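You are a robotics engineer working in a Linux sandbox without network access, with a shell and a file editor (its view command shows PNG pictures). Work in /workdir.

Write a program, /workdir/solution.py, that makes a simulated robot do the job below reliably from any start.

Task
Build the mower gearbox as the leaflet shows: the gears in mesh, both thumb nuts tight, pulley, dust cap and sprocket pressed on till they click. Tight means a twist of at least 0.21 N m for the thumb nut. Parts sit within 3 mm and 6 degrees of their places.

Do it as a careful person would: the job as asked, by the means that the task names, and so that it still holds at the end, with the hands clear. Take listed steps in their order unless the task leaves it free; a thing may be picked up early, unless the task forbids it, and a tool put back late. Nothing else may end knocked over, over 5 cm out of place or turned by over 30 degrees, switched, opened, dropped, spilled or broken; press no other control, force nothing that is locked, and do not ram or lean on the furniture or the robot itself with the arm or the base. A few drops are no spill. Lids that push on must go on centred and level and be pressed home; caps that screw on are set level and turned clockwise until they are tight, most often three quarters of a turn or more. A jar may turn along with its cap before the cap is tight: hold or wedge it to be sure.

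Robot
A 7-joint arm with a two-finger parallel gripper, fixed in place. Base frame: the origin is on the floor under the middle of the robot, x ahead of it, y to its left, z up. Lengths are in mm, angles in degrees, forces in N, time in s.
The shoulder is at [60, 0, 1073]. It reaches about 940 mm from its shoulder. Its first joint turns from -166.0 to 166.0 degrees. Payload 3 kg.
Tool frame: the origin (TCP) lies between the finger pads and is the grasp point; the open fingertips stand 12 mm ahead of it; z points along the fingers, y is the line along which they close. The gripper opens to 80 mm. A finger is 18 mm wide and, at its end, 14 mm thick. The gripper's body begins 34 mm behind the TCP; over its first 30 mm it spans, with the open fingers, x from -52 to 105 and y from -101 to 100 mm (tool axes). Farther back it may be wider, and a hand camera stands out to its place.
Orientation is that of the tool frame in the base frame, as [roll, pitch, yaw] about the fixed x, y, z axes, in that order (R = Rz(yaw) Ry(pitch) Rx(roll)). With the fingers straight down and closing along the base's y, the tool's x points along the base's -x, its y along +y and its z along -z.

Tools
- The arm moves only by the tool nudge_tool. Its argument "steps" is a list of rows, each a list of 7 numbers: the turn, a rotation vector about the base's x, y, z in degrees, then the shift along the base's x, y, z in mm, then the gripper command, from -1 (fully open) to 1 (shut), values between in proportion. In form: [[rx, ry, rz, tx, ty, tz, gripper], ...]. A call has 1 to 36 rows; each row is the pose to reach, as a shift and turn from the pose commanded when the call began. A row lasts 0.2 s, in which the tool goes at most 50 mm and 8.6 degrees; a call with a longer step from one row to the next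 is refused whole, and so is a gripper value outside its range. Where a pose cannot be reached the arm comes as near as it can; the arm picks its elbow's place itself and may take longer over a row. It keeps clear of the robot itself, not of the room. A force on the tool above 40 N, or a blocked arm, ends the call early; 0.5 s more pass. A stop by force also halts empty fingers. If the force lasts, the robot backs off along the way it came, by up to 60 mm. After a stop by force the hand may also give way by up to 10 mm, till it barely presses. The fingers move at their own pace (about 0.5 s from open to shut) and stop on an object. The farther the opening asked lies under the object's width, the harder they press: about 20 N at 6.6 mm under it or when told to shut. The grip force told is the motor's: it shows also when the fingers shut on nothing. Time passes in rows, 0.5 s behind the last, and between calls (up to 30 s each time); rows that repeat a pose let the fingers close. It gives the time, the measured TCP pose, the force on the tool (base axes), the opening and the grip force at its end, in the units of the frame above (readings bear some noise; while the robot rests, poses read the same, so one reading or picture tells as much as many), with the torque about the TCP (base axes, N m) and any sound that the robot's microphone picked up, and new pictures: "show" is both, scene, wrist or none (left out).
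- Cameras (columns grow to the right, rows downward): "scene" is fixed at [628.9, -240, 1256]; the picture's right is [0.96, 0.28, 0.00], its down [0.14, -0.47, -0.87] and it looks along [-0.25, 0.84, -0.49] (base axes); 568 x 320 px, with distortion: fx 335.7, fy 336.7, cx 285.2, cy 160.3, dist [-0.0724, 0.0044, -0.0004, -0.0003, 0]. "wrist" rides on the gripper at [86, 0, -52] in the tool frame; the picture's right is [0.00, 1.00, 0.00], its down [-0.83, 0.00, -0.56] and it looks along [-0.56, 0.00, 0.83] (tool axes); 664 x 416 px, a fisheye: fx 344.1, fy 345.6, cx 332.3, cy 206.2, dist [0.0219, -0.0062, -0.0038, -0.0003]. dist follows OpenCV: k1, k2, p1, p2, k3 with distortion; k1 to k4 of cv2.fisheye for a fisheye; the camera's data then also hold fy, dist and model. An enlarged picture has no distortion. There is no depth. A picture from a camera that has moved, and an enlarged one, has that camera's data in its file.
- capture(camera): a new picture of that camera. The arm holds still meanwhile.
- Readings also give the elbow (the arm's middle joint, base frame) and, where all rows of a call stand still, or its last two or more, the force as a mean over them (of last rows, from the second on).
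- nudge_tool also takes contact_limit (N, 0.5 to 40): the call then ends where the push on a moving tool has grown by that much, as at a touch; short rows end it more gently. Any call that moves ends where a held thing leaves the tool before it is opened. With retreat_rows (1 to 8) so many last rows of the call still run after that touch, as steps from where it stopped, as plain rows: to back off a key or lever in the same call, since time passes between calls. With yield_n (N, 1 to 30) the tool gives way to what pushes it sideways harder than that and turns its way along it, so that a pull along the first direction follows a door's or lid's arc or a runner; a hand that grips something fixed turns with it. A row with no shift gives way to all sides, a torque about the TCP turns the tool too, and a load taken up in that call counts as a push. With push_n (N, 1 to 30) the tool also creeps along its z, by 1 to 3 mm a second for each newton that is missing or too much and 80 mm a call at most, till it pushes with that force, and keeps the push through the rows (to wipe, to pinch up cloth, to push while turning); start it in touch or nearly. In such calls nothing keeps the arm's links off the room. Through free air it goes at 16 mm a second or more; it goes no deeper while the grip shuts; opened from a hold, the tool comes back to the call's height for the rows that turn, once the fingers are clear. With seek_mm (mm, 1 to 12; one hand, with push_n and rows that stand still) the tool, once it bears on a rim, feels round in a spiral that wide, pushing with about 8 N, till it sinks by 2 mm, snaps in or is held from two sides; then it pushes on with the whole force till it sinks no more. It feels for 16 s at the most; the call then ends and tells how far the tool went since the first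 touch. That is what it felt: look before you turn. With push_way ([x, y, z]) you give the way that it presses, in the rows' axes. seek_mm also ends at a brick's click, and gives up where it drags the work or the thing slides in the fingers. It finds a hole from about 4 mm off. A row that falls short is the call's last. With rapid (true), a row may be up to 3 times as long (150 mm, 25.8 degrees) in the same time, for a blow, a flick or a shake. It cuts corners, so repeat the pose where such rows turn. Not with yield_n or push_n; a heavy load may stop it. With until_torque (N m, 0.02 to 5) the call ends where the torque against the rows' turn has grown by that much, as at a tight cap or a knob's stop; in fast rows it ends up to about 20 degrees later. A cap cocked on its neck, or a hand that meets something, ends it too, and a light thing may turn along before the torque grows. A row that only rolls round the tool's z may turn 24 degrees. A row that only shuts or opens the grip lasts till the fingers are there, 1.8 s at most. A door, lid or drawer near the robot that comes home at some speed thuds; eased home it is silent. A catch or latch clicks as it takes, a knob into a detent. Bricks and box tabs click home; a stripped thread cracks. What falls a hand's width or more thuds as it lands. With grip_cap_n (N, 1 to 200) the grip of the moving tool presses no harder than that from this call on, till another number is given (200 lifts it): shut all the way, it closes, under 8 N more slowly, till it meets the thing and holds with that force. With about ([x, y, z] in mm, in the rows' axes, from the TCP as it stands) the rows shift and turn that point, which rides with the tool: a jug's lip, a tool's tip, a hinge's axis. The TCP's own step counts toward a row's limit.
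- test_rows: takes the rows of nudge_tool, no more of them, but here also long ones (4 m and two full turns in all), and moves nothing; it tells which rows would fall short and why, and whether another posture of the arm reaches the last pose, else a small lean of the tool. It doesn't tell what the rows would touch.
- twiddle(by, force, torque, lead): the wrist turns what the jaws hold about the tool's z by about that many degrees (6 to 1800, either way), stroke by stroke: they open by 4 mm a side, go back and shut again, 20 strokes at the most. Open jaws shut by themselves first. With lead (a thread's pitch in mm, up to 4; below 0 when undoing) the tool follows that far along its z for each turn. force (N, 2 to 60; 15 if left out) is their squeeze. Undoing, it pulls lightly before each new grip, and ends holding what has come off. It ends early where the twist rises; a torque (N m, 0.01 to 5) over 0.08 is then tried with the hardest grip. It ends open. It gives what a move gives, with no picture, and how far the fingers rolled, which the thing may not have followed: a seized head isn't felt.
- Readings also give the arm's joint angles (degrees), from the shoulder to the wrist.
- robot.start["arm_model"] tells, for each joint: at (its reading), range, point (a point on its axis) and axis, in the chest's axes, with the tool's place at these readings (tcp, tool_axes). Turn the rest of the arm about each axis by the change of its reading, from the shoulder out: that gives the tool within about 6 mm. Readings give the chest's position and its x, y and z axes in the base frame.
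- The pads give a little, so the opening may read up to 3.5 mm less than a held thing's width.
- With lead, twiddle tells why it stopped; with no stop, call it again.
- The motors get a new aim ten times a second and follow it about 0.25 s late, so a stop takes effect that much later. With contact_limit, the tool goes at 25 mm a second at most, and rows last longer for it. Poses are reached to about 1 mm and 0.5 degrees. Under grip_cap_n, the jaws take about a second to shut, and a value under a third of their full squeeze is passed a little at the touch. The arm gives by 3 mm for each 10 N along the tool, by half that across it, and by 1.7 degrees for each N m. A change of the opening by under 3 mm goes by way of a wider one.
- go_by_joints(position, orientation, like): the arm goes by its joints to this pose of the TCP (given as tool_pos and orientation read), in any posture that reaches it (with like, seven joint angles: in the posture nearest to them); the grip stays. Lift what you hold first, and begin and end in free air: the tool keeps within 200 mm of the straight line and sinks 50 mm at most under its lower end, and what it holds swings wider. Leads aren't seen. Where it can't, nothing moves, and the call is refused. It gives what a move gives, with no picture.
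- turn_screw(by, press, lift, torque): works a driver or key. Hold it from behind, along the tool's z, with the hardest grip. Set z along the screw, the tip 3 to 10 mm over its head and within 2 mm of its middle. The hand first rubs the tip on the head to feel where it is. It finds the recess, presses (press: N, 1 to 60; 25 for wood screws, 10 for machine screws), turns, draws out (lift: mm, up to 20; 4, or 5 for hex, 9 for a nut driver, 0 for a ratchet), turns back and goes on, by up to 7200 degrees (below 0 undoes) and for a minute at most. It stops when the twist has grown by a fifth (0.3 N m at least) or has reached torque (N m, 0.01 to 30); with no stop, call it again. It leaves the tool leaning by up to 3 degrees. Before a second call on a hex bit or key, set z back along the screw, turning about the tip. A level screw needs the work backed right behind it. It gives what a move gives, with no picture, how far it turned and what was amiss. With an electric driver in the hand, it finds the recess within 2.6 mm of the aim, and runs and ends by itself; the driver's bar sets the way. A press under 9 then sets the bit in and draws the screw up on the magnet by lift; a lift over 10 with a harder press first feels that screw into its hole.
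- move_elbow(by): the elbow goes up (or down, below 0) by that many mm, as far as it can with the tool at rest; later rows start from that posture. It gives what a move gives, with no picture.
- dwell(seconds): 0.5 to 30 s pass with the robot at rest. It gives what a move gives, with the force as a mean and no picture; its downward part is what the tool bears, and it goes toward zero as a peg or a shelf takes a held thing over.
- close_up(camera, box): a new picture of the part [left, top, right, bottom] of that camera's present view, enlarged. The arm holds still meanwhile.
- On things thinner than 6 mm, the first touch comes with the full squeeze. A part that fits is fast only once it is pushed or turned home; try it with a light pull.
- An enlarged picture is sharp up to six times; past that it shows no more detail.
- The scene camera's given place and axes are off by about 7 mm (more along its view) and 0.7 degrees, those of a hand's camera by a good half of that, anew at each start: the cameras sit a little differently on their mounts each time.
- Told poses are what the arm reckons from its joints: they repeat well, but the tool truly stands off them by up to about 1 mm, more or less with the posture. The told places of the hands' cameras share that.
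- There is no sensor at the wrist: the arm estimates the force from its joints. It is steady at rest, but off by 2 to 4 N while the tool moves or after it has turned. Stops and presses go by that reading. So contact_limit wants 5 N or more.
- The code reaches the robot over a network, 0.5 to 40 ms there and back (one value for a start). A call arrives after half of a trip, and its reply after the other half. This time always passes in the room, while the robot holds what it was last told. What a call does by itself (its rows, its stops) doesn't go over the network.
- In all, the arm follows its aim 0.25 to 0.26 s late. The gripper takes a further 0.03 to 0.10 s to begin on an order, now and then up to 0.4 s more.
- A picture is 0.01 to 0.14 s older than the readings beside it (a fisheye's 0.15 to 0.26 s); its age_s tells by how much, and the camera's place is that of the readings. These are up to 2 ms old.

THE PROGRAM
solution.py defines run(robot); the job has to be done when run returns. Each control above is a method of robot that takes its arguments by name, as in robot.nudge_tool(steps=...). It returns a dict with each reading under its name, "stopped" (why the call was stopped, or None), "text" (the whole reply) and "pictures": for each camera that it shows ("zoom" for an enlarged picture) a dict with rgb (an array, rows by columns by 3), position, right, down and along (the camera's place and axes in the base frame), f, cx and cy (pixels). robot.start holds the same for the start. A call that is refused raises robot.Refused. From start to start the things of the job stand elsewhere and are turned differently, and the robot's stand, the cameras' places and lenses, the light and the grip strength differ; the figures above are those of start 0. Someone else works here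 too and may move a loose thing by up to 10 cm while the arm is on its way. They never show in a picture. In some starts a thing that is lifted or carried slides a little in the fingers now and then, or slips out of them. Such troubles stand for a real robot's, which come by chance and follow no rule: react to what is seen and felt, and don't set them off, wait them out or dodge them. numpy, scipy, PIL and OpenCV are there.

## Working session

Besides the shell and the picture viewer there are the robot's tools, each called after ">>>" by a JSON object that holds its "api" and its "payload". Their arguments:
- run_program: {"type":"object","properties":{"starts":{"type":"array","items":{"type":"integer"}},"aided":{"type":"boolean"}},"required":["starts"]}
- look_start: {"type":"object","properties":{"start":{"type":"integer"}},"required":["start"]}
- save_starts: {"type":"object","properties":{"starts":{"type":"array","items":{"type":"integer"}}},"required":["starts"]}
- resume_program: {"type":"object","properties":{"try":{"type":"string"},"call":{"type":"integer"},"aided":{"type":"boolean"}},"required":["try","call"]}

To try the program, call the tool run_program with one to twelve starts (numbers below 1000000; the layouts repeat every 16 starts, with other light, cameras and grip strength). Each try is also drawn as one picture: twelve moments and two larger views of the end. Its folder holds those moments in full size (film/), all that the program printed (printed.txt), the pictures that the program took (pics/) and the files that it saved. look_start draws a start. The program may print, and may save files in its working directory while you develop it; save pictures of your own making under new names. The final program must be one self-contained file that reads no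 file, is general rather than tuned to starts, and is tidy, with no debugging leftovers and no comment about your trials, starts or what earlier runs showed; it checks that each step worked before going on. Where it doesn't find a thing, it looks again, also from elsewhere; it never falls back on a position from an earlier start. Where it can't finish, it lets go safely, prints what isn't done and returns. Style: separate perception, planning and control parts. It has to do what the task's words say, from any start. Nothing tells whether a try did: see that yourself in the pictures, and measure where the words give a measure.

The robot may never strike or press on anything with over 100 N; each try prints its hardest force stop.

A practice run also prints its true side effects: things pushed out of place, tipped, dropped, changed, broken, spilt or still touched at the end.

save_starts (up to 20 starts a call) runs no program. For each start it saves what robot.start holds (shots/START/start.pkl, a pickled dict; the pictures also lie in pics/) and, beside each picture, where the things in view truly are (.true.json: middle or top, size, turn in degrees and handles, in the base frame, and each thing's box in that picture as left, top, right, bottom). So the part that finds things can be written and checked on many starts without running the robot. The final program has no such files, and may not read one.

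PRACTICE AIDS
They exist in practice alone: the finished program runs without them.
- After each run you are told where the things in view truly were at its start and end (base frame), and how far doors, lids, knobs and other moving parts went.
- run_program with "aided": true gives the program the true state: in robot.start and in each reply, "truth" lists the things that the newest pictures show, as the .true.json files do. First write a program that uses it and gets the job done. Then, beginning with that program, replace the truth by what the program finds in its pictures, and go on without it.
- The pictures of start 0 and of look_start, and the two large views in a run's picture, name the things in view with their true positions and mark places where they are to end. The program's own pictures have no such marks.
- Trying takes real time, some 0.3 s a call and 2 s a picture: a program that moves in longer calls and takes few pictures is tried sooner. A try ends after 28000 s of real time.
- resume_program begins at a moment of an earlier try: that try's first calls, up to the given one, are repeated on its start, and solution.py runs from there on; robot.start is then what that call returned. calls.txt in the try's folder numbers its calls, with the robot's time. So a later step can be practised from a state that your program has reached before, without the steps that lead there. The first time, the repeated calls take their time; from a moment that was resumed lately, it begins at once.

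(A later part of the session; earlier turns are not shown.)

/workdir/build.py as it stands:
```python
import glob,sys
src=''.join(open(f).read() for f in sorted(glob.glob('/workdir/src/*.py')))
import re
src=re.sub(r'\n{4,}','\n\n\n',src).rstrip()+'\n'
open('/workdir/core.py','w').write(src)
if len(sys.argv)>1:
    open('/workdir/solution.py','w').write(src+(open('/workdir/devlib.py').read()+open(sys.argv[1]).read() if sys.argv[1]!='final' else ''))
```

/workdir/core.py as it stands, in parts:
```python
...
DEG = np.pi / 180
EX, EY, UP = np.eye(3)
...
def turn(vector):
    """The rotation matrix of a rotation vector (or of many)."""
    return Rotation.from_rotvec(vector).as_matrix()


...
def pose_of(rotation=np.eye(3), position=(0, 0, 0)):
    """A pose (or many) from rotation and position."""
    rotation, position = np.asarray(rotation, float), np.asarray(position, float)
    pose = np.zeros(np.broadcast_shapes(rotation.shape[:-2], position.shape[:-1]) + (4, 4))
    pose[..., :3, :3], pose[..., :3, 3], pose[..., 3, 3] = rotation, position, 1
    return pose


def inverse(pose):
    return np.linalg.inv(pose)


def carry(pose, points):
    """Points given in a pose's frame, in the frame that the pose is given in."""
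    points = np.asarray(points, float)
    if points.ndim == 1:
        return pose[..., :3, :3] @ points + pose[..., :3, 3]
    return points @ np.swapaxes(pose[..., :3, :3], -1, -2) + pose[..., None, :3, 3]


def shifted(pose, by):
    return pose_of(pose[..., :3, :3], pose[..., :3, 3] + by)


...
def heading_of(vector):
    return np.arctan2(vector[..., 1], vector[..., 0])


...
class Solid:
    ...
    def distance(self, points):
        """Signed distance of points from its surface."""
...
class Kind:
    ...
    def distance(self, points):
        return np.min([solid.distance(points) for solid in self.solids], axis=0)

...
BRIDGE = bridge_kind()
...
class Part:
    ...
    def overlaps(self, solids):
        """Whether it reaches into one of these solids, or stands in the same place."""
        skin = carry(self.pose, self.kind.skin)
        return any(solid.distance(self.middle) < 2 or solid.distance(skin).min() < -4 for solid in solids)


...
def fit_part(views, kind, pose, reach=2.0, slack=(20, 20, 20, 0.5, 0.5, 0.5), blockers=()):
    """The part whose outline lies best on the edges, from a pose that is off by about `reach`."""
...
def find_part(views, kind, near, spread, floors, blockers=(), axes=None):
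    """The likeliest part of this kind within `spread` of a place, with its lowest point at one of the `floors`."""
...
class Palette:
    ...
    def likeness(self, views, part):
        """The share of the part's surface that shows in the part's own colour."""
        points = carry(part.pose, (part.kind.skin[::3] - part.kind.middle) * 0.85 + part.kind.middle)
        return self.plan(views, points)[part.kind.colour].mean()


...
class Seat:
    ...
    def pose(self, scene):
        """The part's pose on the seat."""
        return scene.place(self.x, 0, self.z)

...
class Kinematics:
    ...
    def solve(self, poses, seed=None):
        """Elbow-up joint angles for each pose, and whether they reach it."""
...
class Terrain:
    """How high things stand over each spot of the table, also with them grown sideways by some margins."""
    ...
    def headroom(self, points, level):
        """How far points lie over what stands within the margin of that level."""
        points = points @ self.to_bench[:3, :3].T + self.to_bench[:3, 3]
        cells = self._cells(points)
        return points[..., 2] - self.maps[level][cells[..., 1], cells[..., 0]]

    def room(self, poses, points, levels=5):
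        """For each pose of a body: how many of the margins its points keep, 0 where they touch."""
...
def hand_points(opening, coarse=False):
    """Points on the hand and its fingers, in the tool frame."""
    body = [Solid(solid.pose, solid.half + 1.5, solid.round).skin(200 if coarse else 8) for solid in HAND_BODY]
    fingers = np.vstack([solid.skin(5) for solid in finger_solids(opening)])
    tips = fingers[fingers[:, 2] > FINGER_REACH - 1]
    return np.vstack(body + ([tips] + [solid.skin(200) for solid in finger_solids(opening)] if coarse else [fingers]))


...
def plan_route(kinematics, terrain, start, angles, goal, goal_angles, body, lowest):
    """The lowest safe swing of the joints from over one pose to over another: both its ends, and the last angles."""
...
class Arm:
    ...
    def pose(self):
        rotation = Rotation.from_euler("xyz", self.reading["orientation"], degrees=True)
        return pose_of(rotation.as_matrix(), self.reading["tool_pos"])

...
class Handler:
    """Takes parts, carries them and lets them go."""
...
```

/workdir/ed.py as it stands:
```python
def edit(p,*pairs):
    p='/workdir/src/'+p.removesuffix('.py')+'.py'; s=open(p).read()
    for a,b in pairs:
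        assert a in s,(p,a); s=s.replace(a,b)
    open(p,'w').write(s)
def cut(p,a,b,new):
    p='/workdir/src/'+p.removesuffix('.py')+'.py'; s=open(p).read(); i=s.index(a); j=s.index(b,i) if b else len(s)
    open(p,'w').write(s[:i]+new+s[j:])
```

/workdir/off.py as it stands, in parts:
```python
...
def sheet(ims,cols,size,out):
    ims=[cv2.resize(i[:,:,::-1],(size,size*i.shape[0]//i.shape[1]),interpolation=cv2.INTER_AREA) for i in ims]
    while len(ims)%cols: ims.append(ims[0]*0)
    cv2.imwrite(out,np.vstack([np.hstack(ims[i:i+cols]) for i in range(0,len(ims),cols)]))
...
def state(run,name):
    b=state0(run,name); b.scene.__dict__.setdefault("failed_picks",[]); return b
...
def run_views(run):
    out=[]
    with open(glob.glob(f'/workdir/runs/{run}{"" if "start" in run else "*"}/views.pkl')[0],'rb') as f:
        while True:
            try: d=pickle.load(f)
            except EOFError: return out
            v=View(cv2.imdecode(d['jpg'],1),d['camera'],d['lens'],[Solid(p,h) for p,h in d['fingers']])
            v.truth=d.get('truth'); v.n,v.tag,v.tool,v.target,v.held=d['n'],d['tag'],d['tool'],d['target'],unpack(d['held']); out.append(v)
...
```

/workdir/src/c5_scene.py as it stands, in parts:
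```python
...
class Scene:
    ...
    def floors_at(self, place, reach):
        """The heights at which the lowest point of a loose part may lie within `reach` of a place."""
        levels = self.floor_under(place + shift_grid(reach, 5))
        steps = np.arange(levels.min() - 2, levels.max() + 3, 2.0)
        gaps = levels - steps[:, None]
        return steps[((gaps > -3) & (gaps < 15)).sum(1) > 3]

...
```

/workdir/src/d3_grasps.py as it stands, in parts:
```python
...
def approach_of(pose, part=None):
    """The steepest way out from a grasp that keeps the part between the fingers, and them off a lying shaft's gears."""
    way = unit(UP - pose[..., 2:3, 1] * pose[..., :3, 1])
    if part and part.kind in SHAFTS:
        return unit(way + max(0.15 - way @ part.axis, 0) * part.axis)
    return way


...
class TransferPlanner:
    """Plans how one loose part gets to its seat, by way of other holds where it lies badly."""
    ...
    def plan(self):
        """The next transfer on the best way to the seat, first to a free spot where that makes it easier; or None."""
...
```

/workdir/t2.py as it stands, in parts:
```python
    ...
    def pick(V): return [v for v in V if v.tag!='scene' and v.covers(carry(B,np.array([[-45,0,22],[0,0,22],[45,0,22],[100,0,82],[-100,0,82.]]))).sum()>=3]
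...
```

```bash
cd /workdir; cat src/e4_handler.py; cat > t61.py <<'EOF'
from off import *
b=state('027_start509','failed3'); S=b.scene; seat=b.to_do[0]; S.failed_picks=[]
part=[p for p in S.loose if p.kind is seat.kind][0]; K=b.mover.kinematics; arm=b.mover.arm
tr=TransferPlanner(K,S,part,seat.pose(S)).plan()
B=inverse(S.bench); print('leaflet',(B@S.leaflet)[:3,3],'part',carry(B,part.middle),B[:3,:3]@part.axis,'pick',(B@tr.pick.pose)[:3],tr.pick.angles/DEG,arm.angles/DEG)
pickle.dump(tr.pick.__dict__,open('v/pick509.pkl','wb'))
T=Terrain(S); body=hand_points(tr.pick.opening)
for back in (30,45,60):
  goal=shifted(tr.pick.pose,back*approach_of(tr.pick.pose)); print('back',back,carry(B,goal[:3,3]),[round(T.headroom(carry(goal,body),l).min()) for l in range(6)])
  for h in (120,165,210,300):
    e=shifted(goal,UP*(S.bench[2,3]+h-goal[2,3])); a,r=K.solve(e[None],tr.pick.angles); print('  ',h,r,[round(T.headroom(carry(e,body),l).min()) for l in range(6)])
EOF
OMP_NUM_THREADS=1 timeout 100 python3 t61.py; grep -n "def approach_of" -A8 src/d3_grasps.py; grep -n "def find_stands" -A32 src/d3_grasps.py
```

```text
class Handler:
    """Takes parts, carries them and lets them go."""

    TOUCH = 9.0
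    PAD_GIVE = 1.0

    def __init__(self, mover, scene):
        self.mover, self.arm, self.scene = mover, mover.arm, scene
        self.origin = None          # the stand in which the held part was taken, and the part as it lay
        self.lost = None            # the kind of a part that got away, and where

    def go(self, pose, angles):
        """Travels to a pose, in the posture nearest to these joint angles."""
        angles, reached = self.mover.kinematics.solve(pose[None], angles)
        arrived = reached[0] and self.mover.travel(Terrain(self.scene), pose, angles[0])
        self.check_hold()
        if not arrived:
            raise Trouble("the arm found no way")

    def check_hold(self):
        """Raises Trouble where the held part is gone, and notes where to look for it."""
        if self.mover.has_lost_hold:
            place = carry(self.arm.pose, self.mover.held.middle)
            self.lost = self.mover.held.kind, np.r_[place[:2], self.scene.floor_under(place)]
            self.mover.held = None
            raise Trouble("the part slipped out of the fingers")

    def rise(self, height, off=None):
        """Takes the hand up, with what it holds or `off` a part that stays."""
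        self.arm.move(shifted(self.arm.aim, height * approach_of(self.arm.aim, off)), stride=15)

    def take(self, part, transfer, views):
        """Grips a loose part, after a last look at it from over the grasp, and lifts it."""
        arm, pick, kind = self.arm, transfer.pick, part.kind
        height = max(carry(part.pose, kind.skin)[:, 2].max() - pick.pose[2, 3], 0) + 35
        self.go(shifted(pick.pose, height * approach_of(pick.pose, part)), pick.angles)
        arm.move(opening=pick.opening, rest=2)
        goal = shifted(pick.pose, self._last_look(part, views))
        if not arm.move(goal, stride=10, contact_limit=self.TOUCH):
            if np.linalg.norm((arm.pose - goal)[:3, 3]) > 3:
                self.rise(height, part)
                raise Trouble("the fingers met something")
            self.rise(1)
        arm.move(opening=0, rest=1)
        if not -3.5 <= transfer.grasp.width - arm.width - self.PAD_GIVE <= 3.5 + transfer.grasp.settling:
            self.let_go(pick.opening, height, part)
            raise Trouble("the fingers did not close on the part")
        self.scene.loose.remove(part)
        miss = carry(inverse(arm.pose), goal[:3, 3]) * (1, 0, 1)
        self.mover.held, self.origin = Part(kind, shifted(inverse(transfer.grasp.pose), miss)), (pick, part)
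        self.rise(LIFT)
        self.check_hold()

    def _last_look(self, part, views):
        """How far the part lies from where it was seen before."""
        view, screens = self.mover.snap(part.middle, part.kind.size + 12), self.scene.screens(part.middle, part)
        seen = fit_part([view], part.kind, part.pose, 1.5, (1, 1, 1, 0.01, 0.01, 0.05), screens)
        if seen.support < 0.55 * part.support or np.linalg.norm(seen.middle - part.middle) > 4:
            raise Trouble("the part is no longer where it was")
        return fit_part([*views, view], part.kind, part.pose, 1.5, blockers=screens).middle - part.middle

    def let_go(self, opening, height, part=None):
        """Opens the fingers and takes them up off the part."""
        self.arm.move(opening=opening, rest=1)
        self.mover.held = None
        self.rise(height, part)

    def tow(self, transfer):
        """Draws the held part along its way, as far as it follows, and sets it down there."""
        arm, place, resting = self.arm, transfer.place, transfer.resting
        if not arm.move(*transfer.way, stride=10, contact_limit=15):
            short = arm.pose @ inverse(transfer.way[-1])
            place, resting = replace(place, pose=short @ place.pose), replace(resting, pose=short @ resting.pose)
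        self.check_hold()
        self._lower(place, resting)

    def set_down(self, place, resting):
        """Carries the held part to a free spot and sets it down there."""
        self.go(shifted(place.pose, 30 * UP), place.angles)
        self._lower(place, resting)

    def _lower(self, place, resting):
        """Lowers the held part till it touches, and lets it go."""
        arm = self.arm
        if arm.move(shifted(place.pose, 8 * UP), stride=5, contact_limit=self.TOUCH):
            arm.move(shifted(place.pose, -10 * UP), stride=2, contact_limit=6)
        self.check_hold()
        self.rise(0.8)
        self.scene.loose.append(resting)
        if resting.tilt > 5 * DEG:
            arm.move(opening=arm.width + 5, rest=10)
        self.let_go(place.opening, resting.kind.height + 25, resting)

    def put_back(self):
        """Puts the held part back where it was taken."""
        pick, part = self.origin
        held = self.mover.held
        axis = part.axis * np.sign(part.axis @ pick.pose[:3, :3] @ held.axis)
        pose = stood_on(pick.pose, held, part.middle - axis * held.kind.height / 2, axis)
        free = Terrain(self.scene).room(shifted(pose, 2 * UP)[None], hand_points(pick.opening), 1)[0]
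        self.set_down(replace(pick, pose=pose) if free else pick, part)
leaflet [ 60. 196. -14.] part [-30.23 110.1   10.3 ] [ 0.08  0.89 -0.45] pick [[ -0.1   -1.     0.01 -28.3 ]
 [ -0.99   0.1    0.14 129.69]
 [ -0.14   0.01  -0.99  11.55]] [49.62 71.2  -0.2  51.57 -1.18 49.16 10.88] [ 48.1  57.6   2.2  54.1  -2.3  68.8 -39.8]
back 30 [-28.11 129.67  41.55] [36, 35, 34, 18, 0, -9]
   120 [ True] [114, 114, 113, 96, 79, 70]
   165 [ True] [159, 159, 158, 141, 124, 115]
   210 [ True] [204, 204, 203, 186, 169, 160]
   300 [ True] [294, 294, 293, 276, 259, 250]
back 45 [-28.02 129.66  56.55] [51, 50, 49, 30, 13, 6]
   120 [ True] [114, 114, 113, 93, 76, 70]
   165 [ True] [159, 159, 158, 138, 121, 115]
   210 [ True] [204, 204, 203, 183, 166, 160]
   300 [ True] [294, 294, 293, 273, 256, 250]
back 60 [-27.92 129.65  71.55] [66, 65, 64, 45, 28, 21]
   120 [ True] [114, 114, 113, 93, 76, 70]
   165 [ True] [159, 159, 158, 138, 121, 115]
   210 [ True] [204, 204, 203, 183, 166, 160]
   300 [ True] [294, 294, 293, 273, 256, 250]
103:def approach_of(pose, part=None):
104-    """The steepest way out from a grasp that keeps the part between the fingers, and them off a lying shaft's gears."""
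105-    way = unit(UP - pose[..., 2:3, 1] * pose[..., :3, 1])
106-    if part and part.kind in SHAFTS:
107-        return unit(way + max(0.15 - way @ part.axis, 0) * part.axis)
108-    return way
109-
110-
111-@dataclass
134:def find_stands(kinematics, terrain, poses, costs, groups, opening):
135-    """Of each group of poses the best one that the arm can take, cheapest first, as (index, stand)."""
136-    chosen = np.flatnonzero((poses[:, 2, 2] < -np.cos(70 * DEG)) & (abs(poses[:, 2, 1]) < np.sin(40 * DEG)))
137-    chosen = chosen[terrain.room(poses[chosen], hand_points(opening, True), 1) > 0]
138-    low = terrain.room(shifted(poses[chosen], -1.5 * UP), hand_points(opening, True), 2)
139-    total = costs[chosen] + np.choose(low, (1.5, 0.7, 0)) + 2 * abs(poses[chosen, 2, 1]) + 2 * (1 + poses[chosen, 2, 2])
140-    order = best_in_groups(total, groups[chosen])[:300]
141-    chosen, total = chosen[order], total[order]
142-    rooms = [terrain.room(shifted(poses[chosen], rise * approach_of(poses[chosen])), hand_points(opening))
143-             for rise in (0, 20)]
144-    total = total + np.choose(np.minimum(*rooms), (np.inf, 3, 1.2, 0.5, 0.2, 0))
145-    chosen, total = chosen[np.isfinite(total)], total[np.isfinite(total)]
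146-    if not len(chosen):
147-        return []
148-    angles, awkward = postures(kinematics, terrain, poses[chosen])
149-    total += awkward
150-    return [(chosen[k], Stand(poses[chosen[k]], angles[k], opening, total[k]))
151-            for k in np.argsort(total) if np.isfinite(total[k])]
152-
153-
154-@dataclass
155-class Transfer:
156-    """How a part is taken and where it is put: on its seat or, with `resting`, down again to lie as that part.
157-
158-    A part that is towed is drawn through the tool poses of `way`.
159-    """
160-
161-    grasp: Grasp
162-    pick: Stand
163-    place: Stand
164-    resting: Part = None
165-    way: list = ()
166-
```

```bash
cd /workdir; cat >> t61.py <<'EOF'
pick=tr.pick; kind=part.kind
height = max(carry(part.pose, kind.skin)[:, 2].max() - pick.pose[2, 3], 0) + 35
w=approach_of(pick.pose,part); goal=shifted(pick.pose,height*w); print('height',height,B[:3,:3]@w,carry(B,goal[:3,3]))
a,r=K.solve(goal[None],pick.angles); print(r,a/DEG,'width',arm.width)
for op in (0,26,80):
    body=hand_points(op); print(op,[round(T.headroom(carry(goal,body),l).min()) for l in range(6)], plan_route(K,T,arm.aim,arm.angles,goal,a[0],body,120) is not None)
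EOF
OMP_NUM_THREADS=1 timeout 100 python3 t61.py | tail -6; grep -n -B12 -m1 "found no way" runs/027_start509/log.txt;  grep -n -B8 -m1 "found no way" runs/027_start504/log.txt; grep -n -B8 -m1 "found no way" runs/027_start507/log.txt
```

```text
   300 [ True] [294, 294, 293, 273, 256, 250]
height 60.5532719595725 [0.06 0.59 0.81] [-24.51 165.4   60.31]
[False] [[49.25 88.17 -1.   13.   -0.03 70.14  9.89]] width 0.0
0 [61, 61, 61, 50, 45, 11] False
26 [61, 61, 61, 58, 49, 11] False
80 [61, 61, 61, 58, 53, 11] False
153-seated [-0.1   0.32 -1.24] 0.4 0.12 447
154-#220 333s go_by_  p=[-46.9  14.2 262.5] F=[0.1 0.5 0.6] w=0.0 
155-#223 336s go_by_  p=[-26.6  -0.4 261.8] F=[-0.1  0.8  0.9] w=0.0 
156-#226 340s go_by_  p=[ -6.4  13.8 262.5] F=[-1.3  2.   1.5] w=0.0 
157-#229 352s go_by_  p=[-35.3 105.3 145. ] F=[ 0.8 -0.2  1.5] w=0.0 
158-#232 356s go_by_  p=[-24.8 105.2 144.4] F=[-1.9  0.6 -0.3] w=0.0 
159-locate pinion shaft [-30. 110.  10.] 0.62 117 2
160-searched pinion shaft missing []
161-#235 376s go_by_  p=[-35.3 105.3 146.8] F=[ 0.2 -0.2  0.9] w=0.0 
162-#238 380s go_by_  p=[-25.1 105.4 147.2] F=[-1.8  0.5  1.1] w=0.0 
163-locate pinion shaft [-30. 110.  10.] 0.59 117 2
164-transfer -125 12 [10.  0. 59.] 16.6 9.2 101  [210. -20.  15.]
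165:TROUBLE the arm found no way
121-#182 297s nudge_2  p=[-204.6  113.   105.5] F=[-1.1  0.6  2. ] w=26.2 
122-#185 301s nudge_6 {'contact_limit': 9.0} p=[-204.3  113.4   46.5] F=[ 0.8 -0.3 -0.5] w=26.2 
123-#186 302s nudge_1  p=[-204.2  113.3   46.1] F=[ 1.  -0.4 -0.9] w=11.8 
124-#187 303s nudge_2  p=[-204.   113.2   73.8] F=[ 0.8 -0.  -1.4] w=11.8 
125-#188 306s nudge_9  p=[-116.8   51.2   90.3] F=[ 1.2  1.9 -2.6] w=11.8 
126-#189 307s nudge_2  p=[-116.9   51.2   90.3] F=[ 1.2  1.5 -0.5] w=27.8 
127-#190 308s nudge_3  p=[-116.9   51.2   90.2] F=[ 1.2  1.2 -0.5] w=11.0 
128-DROPPED pinion shaft [-117.   51.   90.]
129:TROUBLE the arm found no way
113-#165 263s nudge_2  p=[-106.8  137.3  105.1] F=[ 1.6  0.1 -0.8] w=25.5 
114-#168 267s nudge_6 {'contact_limit': 9.0} p=[-106.5  137.3   46.3] F=[0. 0. 1.] w=25.5 
115-#169 268s nudge_1  p=[-106.5  137.3   46.4] F=[ 0.3 -0.   0.8] w=11.9 
116-#170 269s nudge_2  p=[-106.8  137.    74.3] F=[ 0.3  0.7 -2.1] w=11.9 
117-#171 272s nudge_8  p=[-76.9  71.4  89.1] F=[-0.1  0.4 -1.8] w=11.9 
118-#172 273s nudge_2  p=[-77.1  71.   89.6] F=[-0.8  1.   0.2] w=27.6 
119-#173 274s nudge_3  p=[-77.1  70.9  89.5] F=[-0.6  0.8  0.3] w=11.2 
120-DROPPED pinion shaft [-77.  71.  90.]
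121:TROUBLE the arm found no way
```

```bash
cd /workdir; python3 - <<'EOF'
from ed import *
edit('e4_handler',('''        height = max(carry(part.pose, kind.skin)[:, 2].max() - pick.pose[2, 3], 0) + 35
''','''        height = self._hover_height(part, pick)
'''),('''    def _last_look(self, part, views):''','''    def _hover_height(self, part, pick):
        """How far back from a grasp the hand waits: well over the part, or less where the arm cannot reach there."""
        top = carry(part.pose, part.kind.skin)[:, 2].max()
        heights = (max(top - pick.pose[2, 3], 0) + 35) * np.array([1, 0.8, 0.65, 0.5])
        poses = shifted(pick.pose, heights[:, None] * approach_of(pick.pose, part))
        able = self.mover.kinematics.solve(poses, pick.angles)[1]
        able[1:] &= Terrain(self.scene).room(poses[1:], self.mover.hand, 2) == 2
        return heights[able.argmax()]

    def _last_look(self, part, views):'''))
EOF
python3 build.py; cat >> t61.py <<'EOF'
h=Handler._hover_height(b.handler,part,pick); goal=shifted(pick.pose,h*w); a,r=K.solve(goal[None],pick.angles)
print('hover',h,r,a/DEG,plan_route(K,T,arm.aim,arm.angles,goal,a[0],hand_points(0),120) is not None)
EOF
OMP_NUM_THREADS=1 timeout 100 python3 t61.py | tail -2; for s in 504 506 501; do echo == $s; grep -v '^#' runs/027_start$s/log.txt | tail -22 | cut -c1-170; done
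```

```text
80 [61, 61, 61, 58, 53, 11] False
hover 30.27663597978625 [ True] [[49.37 77.17 -0.16 36.73 -1.06 58.03 10.44]] True
== 504
transfer -110 12 [10.  0. 59.] 21.8 6.7 101  [210.  10.  15.]
locate pinion shaft [209.  11.  14.] 0.53 102 2
transfer 70 12 [-10.   0.  64.] 25.7 5.1 0  [240.  10.  42.]
locate pinion shaft [234.  12.  42.] 0.74 0 2
transfer 0 12 [ 0.    0.   60.25] 1.2 0.0 None  None
held [ 0.02  0.9  -0.23] [0.01 0.   0.  ] 0.71 306
mate [-0.63 -0.15  0.  ]
gap 0.8 True
seated [-0.39  0.31  1.65] 0.3 0.76 425
== state done4 after call 287
===== double gear shaft at -0 mm along the base, 14 mm over the board
locate double gear shaft [-280.   10.   42.] 0.74 0 2
transfer 0 12 [ 0.    0.   60.25] 1.3 0.1 None  None
DROPPED double gear shaft [-70.   3. 180.]
TROUBLE the part slipped out of the fingers
seated [-0.06 -0.14  1.87] 0.2 0.1 768
searched double gear shaft missing ['double gear shaft']
searched double gear shaft missing ['double gear shaft']
TROUBLE no such part was found
TROUBLE the double gear shaft at -0 mm along the base, 14 mm over the board could not be fitted: no such part was found
FAILED the double gear shaft at -0 mm along the base, 14 mm over the board could not be fitted: no such part was found
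== state failed4 after call 972
== 506
held [ 0.12  0.46 -0.  ] [-0.  0.  0.] 0.7 482
mate [0.1  0.16 0.  ]
gap 0.3 True
seated [0.29 0.08 1.03] 0.2 0.72 753
== state done5 after call 203
===== large gear shaft at +45 mm along the base, 14 mm over the board
locate large gear shaft [-248.  143.   19.] 0.61 60 2
transfer -85 12 [ 2.5  0.  59. ] 12.4 2.7 50  [240. -50.  32.]
locate large gear shaft [243. -51.  32.] 0.62 51 2
transfer 0 12 [ 0.    0.   60.25] 2.0 0.1 None  None
DROPPED large gear shaft [171. -25.  98.]
TROUBLE the part slipped out of the fingers
seated [-0.21 -0.14  1.52] 0.3 0.11 623
searched large gear shaft missing ['large gear shaft']
locate large gear shaft [ -62. -217.   17.] 0.39 92 0
locate large gear shaft [ -62. -217.   17.] 0.39 92 0
locate large gear shaft [ -62. -217.   17.] 0.39 92 0
searched large gear shaft missing ['large gear shaft']
TROUBLE no such part was found
TROUBLE the large gear shaft at +45 mm along the base, 14 mm over the board could not be fitted: no such part was found
FAILED the large gear shaft at +45 mm along the base, 14 mm over the board could not be fitted: no such part was found
== state failed5 after call 948
== 501
seated [0.15 0.67 0.26] 0.4 0.85 250
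== state done8 after call 435
===== bridge plate at +0 mm along the base, 62 mm over the board
locate bridge plate [   0. -150.   18.] 0.82 1 2
transfer 0 40 [ 0.    0.   13.25] 1.7 0.3 None  None
DROPPED bridge plate [  0. -58. 132.]
TROUBLE the part slipped out of the fingers
seated [-0.43  0.17  0.18] 0.5 0.2 410
searched bridge plate missing []
locate bridge plate [  0. -58.  13.] 0.79 3 2
transfer 45 43.75 [102.07   5.17  19.7 ] 12.2 3.1 0 TOW [-150. -129.    9.]
TROUBLE the fingers did not close on the part
locate bridge plate [ 18. -56.  12.] 0.83 4 2
transfer 0 41.875 [101.    -2.14  16.5 ] 5.2 1.9 0 TOW [ -23. -133.   13.]
locate bridge plate [ -23. -133.   13.] 1.0 0 0
searched bridge plate missing ['bridge plate']
seated [ 0.23 -1.25 -1.79] 0.6 0.25 416
searched bridge plate missing ['bridge plate']
TROUBLE no such part was found
TROUBLE the bridge plate at +0 mm along the base, 62 mm over the board could not be fitted: no such part was found
FAILED the bridge plate at +0 mm along the base, 62 mm over the board could not be fitted: no such part was found
== state failed8 after call 844
```

```bash
cd /workdir; grep -n -A42 "TROUBLE the fingers did not close" runs/027_start501/log.txt | tail -44 | cut -c1-150; grep -n -B14 "TROUBLE the fingers did not close" runs/027_start501/log.txt | tail -15 | cut -c1-150; cat > t62.py <<'EOF'
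from off import *
V=run_views('027_start501'); b=state('027_start501','done8'); B=inverse(b.scene.bench); last=None; ims=[]
for v in V:
    t=[t for t in (v.truth or []) if t['name']=='bridge plate']
    if t and v.n>435:
        c=carry(B,np.array(t[0]['centre']))
        if last is None or np.linalg.norm(c-last)>2: print(v.n,v.tag,c,t[0]['yaw']-heading_of(b.scene.bench[:3,0])/DEG,t[0]['tilt']); ims.append(v.rgb)
        last=c
sheet([cv2.resize(i,(400,400)) for i in ims[:8]],4,400,'v/m.png')
EOF
OMP_NUM_THREADS=1 timeout 100 python3 t62.py
```

```text
361:TROUBLE the fingers did not close on the part
362-#484 887s nudge_2  p=[-100.6  -65.6  120.1] F=[1.3 0.1 0.3] w=54.0 
363-#485 890s go_by_  p=[-26.5 -84.1 211.6] F=[-1.1  1.6  3.3] w=54.0 
364-#488 894s go_by_  p=[ 26.7 -83.7 212.1] F=[-1.3  1.1  1.6] w=54.0 
365-locate bridge plate [ 18. -56.  12.] 0.83 4 2
366-transfer 0 41.875 [101.    -2.14  16.5 ] 5.2 1.9 0 TOW [ -23. -133.   13.]
367-#491 916s go_by_  p=[118.2 -70.5 119.7] F=[-1.1 -0.1  2.1] w=54.0 
368-#492 917s nudge_3  p=[117.5 -70.7  57.9] F=[-0.3  0.1  2.1] w=54.0 
369-#493 918s nudge_2  p=[117.6 -70.9  58. ] F=[-1.1  0.3  2.2] w=54.0 
370-#496 921s nudge_4 {'contact_limit': 9.0} p=[117.8 -68.8  21.9] F=[-0.4  0.1  0.4] w=54.0 
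371-#497 923s nudge_1  p=[118.2 -68.8  22. ] F=[-0.1  0.4 -0.3] w=41.2 
372-#498 924s nudge_2  p=[118.  -70.9  48.7] F=[-0.3 -0.6 -2.2] w=41.2 
373-#499 931s nudge_19 {'contact_limit': 15} p=[  38.1 -214.7   50.2] F=[0.8 1.  0.8] w=40.1 
374-#500 933s nudge_5 {'contact_limit': 9.0} p=[  37.7 -214.9   29.8] F=[-0.1 -0.3  1. ] w=40.1 
375-#501 935s nudge_9 {'contact_limit': 6} p=[  37.6 -215.2   17. ] F=[-1.1 -1.3 -1.7] w=40.1 stopped in row 8: the force on the tool changed by as mu
376-#502 936s nudge_1  p=[  37.6 -215.3   17.5] F=[ 0.5 -0.6 -2.5] w=39.9 
377-#503 937s nudge_1  p=[  38.3 -214.5   17.4] F=[-0.4 -0.1 -2.7] w=54.0 
378-#504 938s nudge_3  p=[  35.8 -215.8   52.1] F=[-0.9  0.2 -2.6] w=54.0 
379-#505 941s nudge_3  p=[  36.5 -216.1  119.8] F=[-0.9 -0.6 -2.7] w=54.0 
380-#506 943s go_by_  p=[ -49.9 -160.3  212.4] F=[-1.2  2.  -1.5] w=54.0 
381-#509 947s go_by_  p=[   2.7 -159.6  212.1] F=[-1.   0.6 -2.9] w=54.0 
382-#512 957s go_by_  p=[ -23.6 -210.7  199.8] F=[-1.9  1.2 -1.7] w=54.0 
383-#515 960s go_by_  p=[ -83.1 -183.2  200. ] F=[ 0.3  2.1 -0.7] w=54.0 
384-locate bridge plate [ -23. -133.   13.] 1.0 0 0
385-#518 973s go_by_  p=[ -43.4 -140.8  253.6] F=[-0.3  0.7 -0.5] w=54.0 
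386-#521 977s go_by_  p=[ -23.4 -154.6  253.2] F=[-0.1 -0.1 -1.9] w=54.0 
387-#524 980s go_by_  p=[  -3.6 -140.9  252.7] F=[-0.8 -0.9 -3.3] w=54.0 
388-#527 997s go_by_  p=[ -33.2 -165.1  210.5] F=[-0.2  0.6 -0.8] w=54.0 
389-#530 1001s go_by_  p=[  19.2 -165.6  210.4] F=[-1.1  0.2 -4. ] w=54.0 
390-#533 1014s go_by_  p=[-388.1 -213.8  257.6] F=[-0.5  1.3 -1.6] w=54.0 
391-#536 1016s go_by_  p=[-208.1 -213.2  257.9] F=[-1.6  0.9 -2. ] w=54.0 
392-#539 1020s nudge_7  p=[ -27.5 -213.7  257.6] F=[-0.1  0.5 -1.1] w=54.0 
393-#542 1022s go_by_  p=[ 152.1 -213.8  257.7] F=[-0.8  0.6 -1.2] w=54.0 
394-#545 1026s nudge_7  p=[ 332.1 -213.7  257.3] F=[-1.8  1.4 -1.2] w=54.0 
395-#548 1028s go_by_  p=[331.6 -63.4 258.1] F=[-0.6  0.2 -1.6] w=54.0 
396-#551 1032s nudge_7  p=[151.7 -63.7 257.7] F=[-0.7  0.7 -0.6] w=54.0 
397-#554 1035s nudge_7  p=[-28.7 -63.1 257.9] F=[-0.4  0.8  0.1] w=54.0 
398-#557 1038s go_by_  p=[-208.3  -63.2  258.4] F=[-0.3  1.4 -0.5] w=54.0 
399-#560 1041s go_by_  p=[-388.4  -63.7  257.3] F=[-0.1  0.8 -1.6] w=54.0 
400-#563 1043s go_by_  p=[-381.7  -10.5  229.6] F=[-2.1  0.5 -1.7] w=54.0 
401-#566 1046s go_by_  p=[-242.1   57.9  247.2] F=[-0.8  1.1  0.1] w=54.0 
402-#569 1049s go_by_  p=[-27.4  86.1 258. ] F=[-0.2  0.8  0.3] w=54.0 
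403-#572 1052s nudge_7  p=[151.6  86.2 257.9] F=[-1.6  1.3 -0.1] w=54.0 
347-#463 852s go_by_  p=[  0.4 -79.1 239.9] F=[-0.3  0.6  1.3] w=0.0 
348-#466 856s go_by_  p=[ 20.1 -65.6 240.2] F=[-0.1 -0.3  0. ] w=0.0 
349-searched bridge plate missing []
350-#469 864s go_by_  p=[-25.6 -83.9 210.6] F=[0.3 1.3 0.9] w=0.0 
351-#472 869s go_by_  p=[ 26.8 -84.  211. ] F=[-0.8  0.6  0. ] w=0.0 
352-locate bridge plate [  0. -58.  13.] 0.79 3 2
353-transfer 45 43.75 [102.07   5.17  19.7 ] 12.2 3.1 0 TOW [-150. -129.    9.]
354-#475 874s go_by_  p=[-100.9  -65.   119.7] F=[-0.8  0.1 -1.2] w=0.0 
355-#476 875s nudge_2  p=[-101.2  -64.3   62.8] F=[ 0.9 -0.8 -0.3] w=0.0 
356-#477 877s nudge_2  p=[-101.   -64.9   62.4] F=[-0.6 -0.1 -1.8] w=54.0 
357-#480 880s nudge_4 {'contact_limit': 9.0} p=[-102.   -64.7   26.8] F=[ 0.6 -0.8  0.5] w=54.0 
358-#481 881s nudge_1  p=[-102.4  -64.5   26.6] F=[-0.4 -0.   1.1] w=0.0 
359-#482 882s nudge_1  p=[-101.4  -64.1   26.5] F=[ 0.  -0.4 -0.2] w=54.0 
360-#483 884s nudge_3  p=[-100.5  -65.4   61. ] F=[-0.4  0.5  0.1] w=54.0 
361:TROUBLE the fingers did not close on the part
439 look/look/near_views/locate [  -0.6  -151.19   15.64] 0.1256447655077011 0
456 look/look/near_views/look_on_mate [ -1.51 -58.56  10.64] 0.1256447655077011 5
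487 look/look/near_views/locate [ 16.87 -57.11  10.64] -5.874355234492299 4
508 look/look/near_views/locate [ -15.5  -126.48    7.64] -57.8743552344923 3
```

View /workdir/v/m.png

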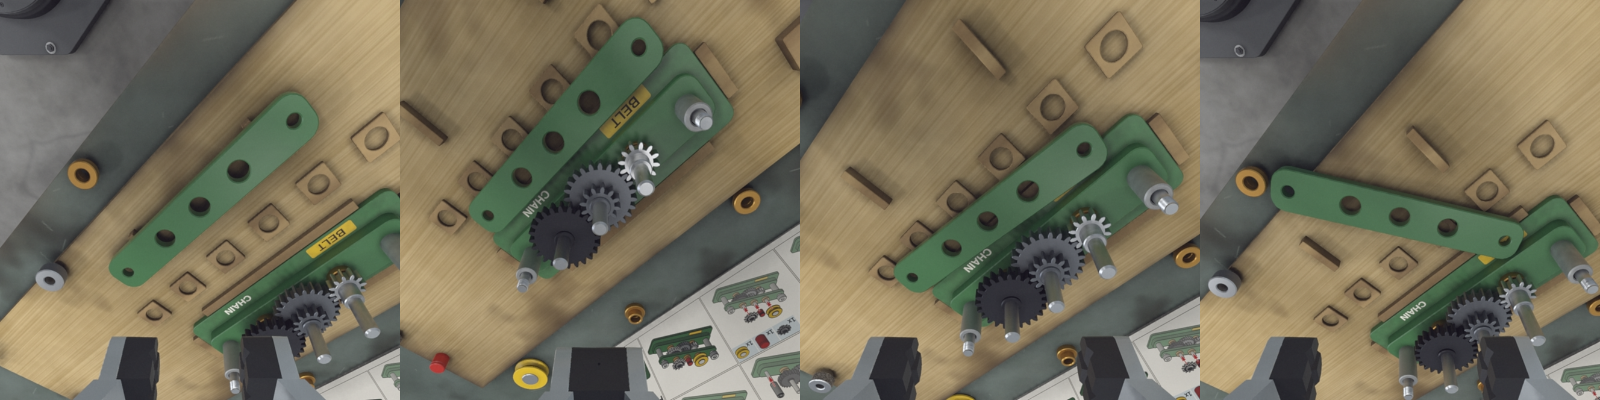

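```bash
cd /workdir; cat > t63.py <<'EOF'
from off import *
V=run_views('027_start501'); b=state('027_start501','done8'); S=b.scene; B=inverse(S.bench); P=b.scout.palette
S.loose=[p for p in S.loose if p.kind is not BRIDGE]
views=[v for v in V if 507<=v.n<=512]; print([v.n for v in views])
near=carry(S.bench,np.array([-23,-133,13.]))
screens=S.screens(near); fl=S.floors_at(near,max(30,0.8*BRIDGE.size)); print('floors',fl-S.bench[2,3])
def rep(tag,p):
    if p is None: print(tag,None); return
    skin=carry(p.pose,BRIDGE.skin)
    print(tag,carry(B,p.middle),round(heading_of(B[:3,:3]@p.pose[:3,0])/DEG),round(p.tilt/DEG,1),round(p.support,2),round(p.length),p.plausible,p.overlaps(screens),round(P.likeness(views,p),2),[round(s.distance(skin).min(),1) for s in screens if s.distance(skin).min()<0])
t0=time.time(); rep('find',find_part(views,BRIDGE,near,6+0.6*BRIDGE.size,fl,screens)); print(time.time()-t0)
rep('flat',find_part(views,BRIDGE,near,6+0.6*BRIDGE.size,fl,screens,np.array([UP,-UP])))
pose=S.bench@pose_of(turn(-58*DEG*UP),(-15.5,-126.5,3)); rep('fit',fit_part(views,BRIDGE,pose,2.5,blockers=screens))
EOF
OMP_NUM_THREADS=1 timeout 100 python3 t63.py; sed -n 1,65p src/c5_scene.py
```

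```text
[508, 511]
floors [-16. -14. -12. -10.  -8.  -6.  -4.  -2.   0.   2.   4.   6.   8.  10.  12.  14.]
find [ -14.97 -125.25    6.41] 122 0.4 0.48 501 True True 0.92 [np.float64(-2.6), np.float64(-4.2)]
5.283087968826294
flat [ -14.79 -124.98    8.04] 121 2.6 0.83 518 True True 0.92 [np.float64(-0.9), np.float64(-5.4), np.float64(-1.0)]
fit [ -14.79 -124.98    8.04] -59 2.6 0.83 516 True True 0.93 [np.float64(-0.9), np.float64(-5.4), np.float64(-1.0)]


@dataclass
class Scene:
    """What is known of the work place: the bench frame, the leaflet, the parts, and tool poses that failed."""

    bench: np.ndarray
    leaflet: np.ndarray = None
    loose: list = field(default_factory=list)
    fitted: list = field(default_factory=list)
    failed_picks: list = field(default_factory=list)

    def place(self, x, y, z):
        """A pose on the bench, with the bench's axes."""
        return self.bench @ pose_of(position=(x, y, z))

    def missing(self):
        """The kinds of the parts that are not accounted for, with repeats."""
        known = [part.kind for part in self.loose + self.fitted]
        return [kind for kind, count in STOCK.items() for _ in range(count - known.count(kind))]

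    def floor_under(self, points):
        """How high the table, the fixtures and the fitted parts stand at these places."""
        above = points * (1, 1, 0) + 2000 * UP
        heights = np.full(points.shape[:-1], self.bench[2, 3] + TABLE_Z)
        for solid in [solid.moved(self.bench) for solid in FIXTURES] + [s for part in self.fitted for s in part.solids]:
            enter, leave = solid.crossing(above, -UP)
            heights = np.where(enter < leave, np.maximum(heights, 2000 - enter), heights)
        return heights

    def floors_at(self, place, reach):
        """The heights at which the lowest point of a loose part may lie within `reach` of a place."""
        levels = self.floor_under(place + shift_grid(reach, 5))
        steps = np.arange(levels.min() - 2, levels.max() + 3, 2.0)
        gaps = levels - steps[:, None]
        return steps[((gaps > -3) & (gaps < 15)).sum(1) > 3]

    def grounded(self, part):
        """The pose of a part that was seen a little over or under what it lies on, set right."""
        points = carry(part.pose, part.kind.skin)
        gap = (points[:, 2] - self.floor_under(points)).min()
        return shifted(part.pose, -gap * UP) if abs(gap) < 2 else part.pose

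    def known_things(self, colour):
        """The solids that account for this colour."""
        base = {"green": BASE_SOLIDS[:2], "grey": BASE_SOLIDS[2:]}.get(colour, [])
        solids = [solid.moved(self.bench) for solid in base + FENCES]
        solids += [solid for part in self.fitted + self.loose if part.kind.colour == colour for solid in part.solids]
        return solids if self.leaflet is None else solids + [LEAFLET.moved(self.leaflet)]

    def blockers(self, without=None):
        """The base, the leaflet and all that is fitted."""
        solids = [solid.moved(self.bench) for solid in BASE_SOLIDS]
        solids += [solid for part in self.fitted if part is not without for solid in part.solids]
        return solids if self.leaflet is None else solids + [LEAFLET.moved(self.leaflet)]

    def screens(self, place, without=None):
        """All that may hide something at this place."""
        near = [part for part in self.loose if part is not without and part.distance(place) < 110]
        return self.blockers(without) + [solid for part in near for solid in part.solids] + [BOARD.moved(self.bench)]

    def obstacles(self, without=None):
        """All that the hand must keep off."""
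        solids = [solid.moved(self.bench) for solid in FIXTURES + FENCES] + [ROBOT_COLUMN] + self.blockers(without)
        return solids + [solid for part in self.loose if part is not without for solid in part.solids]
```

```bash
cd /workdir; cat >> t63.py <<'EOF'
p=find_part(views,BRIDGE,near,6+0.6*BRIDGE.size,fl,screens)
for r in (2.5,4):
    rep(f'again{r}',fit_part(views,BRIDGE,p.pose,r,blockers=screens))
EOF
OMP_NUM_THREADS=1 timeout 100 python3 t63.py | tail -2; grep -v '^#' runs/027_start510/log.txt | grep -A8 "DROPPED bridge" | cut -c1-150; grep -n "def bridge_kind" -A16 src/b_models.py
```

```text
again2.5 [ -14.79 -124.98    8.05] 121 2.6 0.83 518 True True 0.92 [np.float64(-0.9), np.float64(-5.4), np.float64(-1.0)]
again4 [ -14.79 -124.98    8.05] 121 2.6 0.83 518 True True 0.92 [np.float64(-0.9), np.float64(-5.4), np.float64(-1.0)]
DROPPED bridge plate [ -0. -47. 133.]
TROUBLE the part slipped out of the fingers
seated [ 0.27 -1.27 -0.81] 1.1 0.24 414
searched bridge plate missing []
locate bridge plate [ -2. -47.  12.] 0.77 3 2
TROUBLE there is no way to take the part
locate bridge plate [ -2. -47.  13.] 0.74 4 2
TROUBLE there is no way to take the part
locate bridge plate [ -2. -47.  13.] 0.77 3 2
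300:def bridge_kind():
301-    """The bridge plate, with its holes for the bushes and the studs."""
302-    solids = [Solid.box((-115, 115), (-20, 20), (0, 10))]
303-    rough, fine = Outline(solids, 4.0), Outline(solids, 2.0)
304-    for outline in (rough, fine):
305-        outline.add_loop(rounded_rectangle(115, 20, 14), 10 - CHAMFER)
306-        outline.add_loop(rounded_rectangle(115, 20, 14), CHAMFER, ((1, 0), (0, -1)))
307-        outline.pitch /= 2
308-        for x, radius in [(x, 9.25) for x in BORE_XS] + [(x, 5.6) for x in STUD_XS]:
309-            outline.add_loop(circle(radius, 0.3) + (x, 0), 10 - CHAMFER, ((0, 1), (0, 1)))
310-    return Kind("bridge plate", "green", solids, rough, fine, grips=[(40, 0, 10)])
311-
312-
313-def shaft_profile(*body):
314-    """A shaft's profile, with these corners between its two shoulders."""
315-    return [(0, 0, 0), (6, 0, 1.2), (6, 15, 0), (9, 15, 0.8), *body,
316-            (9, 46.5, 0.8), (6, 46.5, 0), (6, 84, 1.3), (0, 84, 0)]
```

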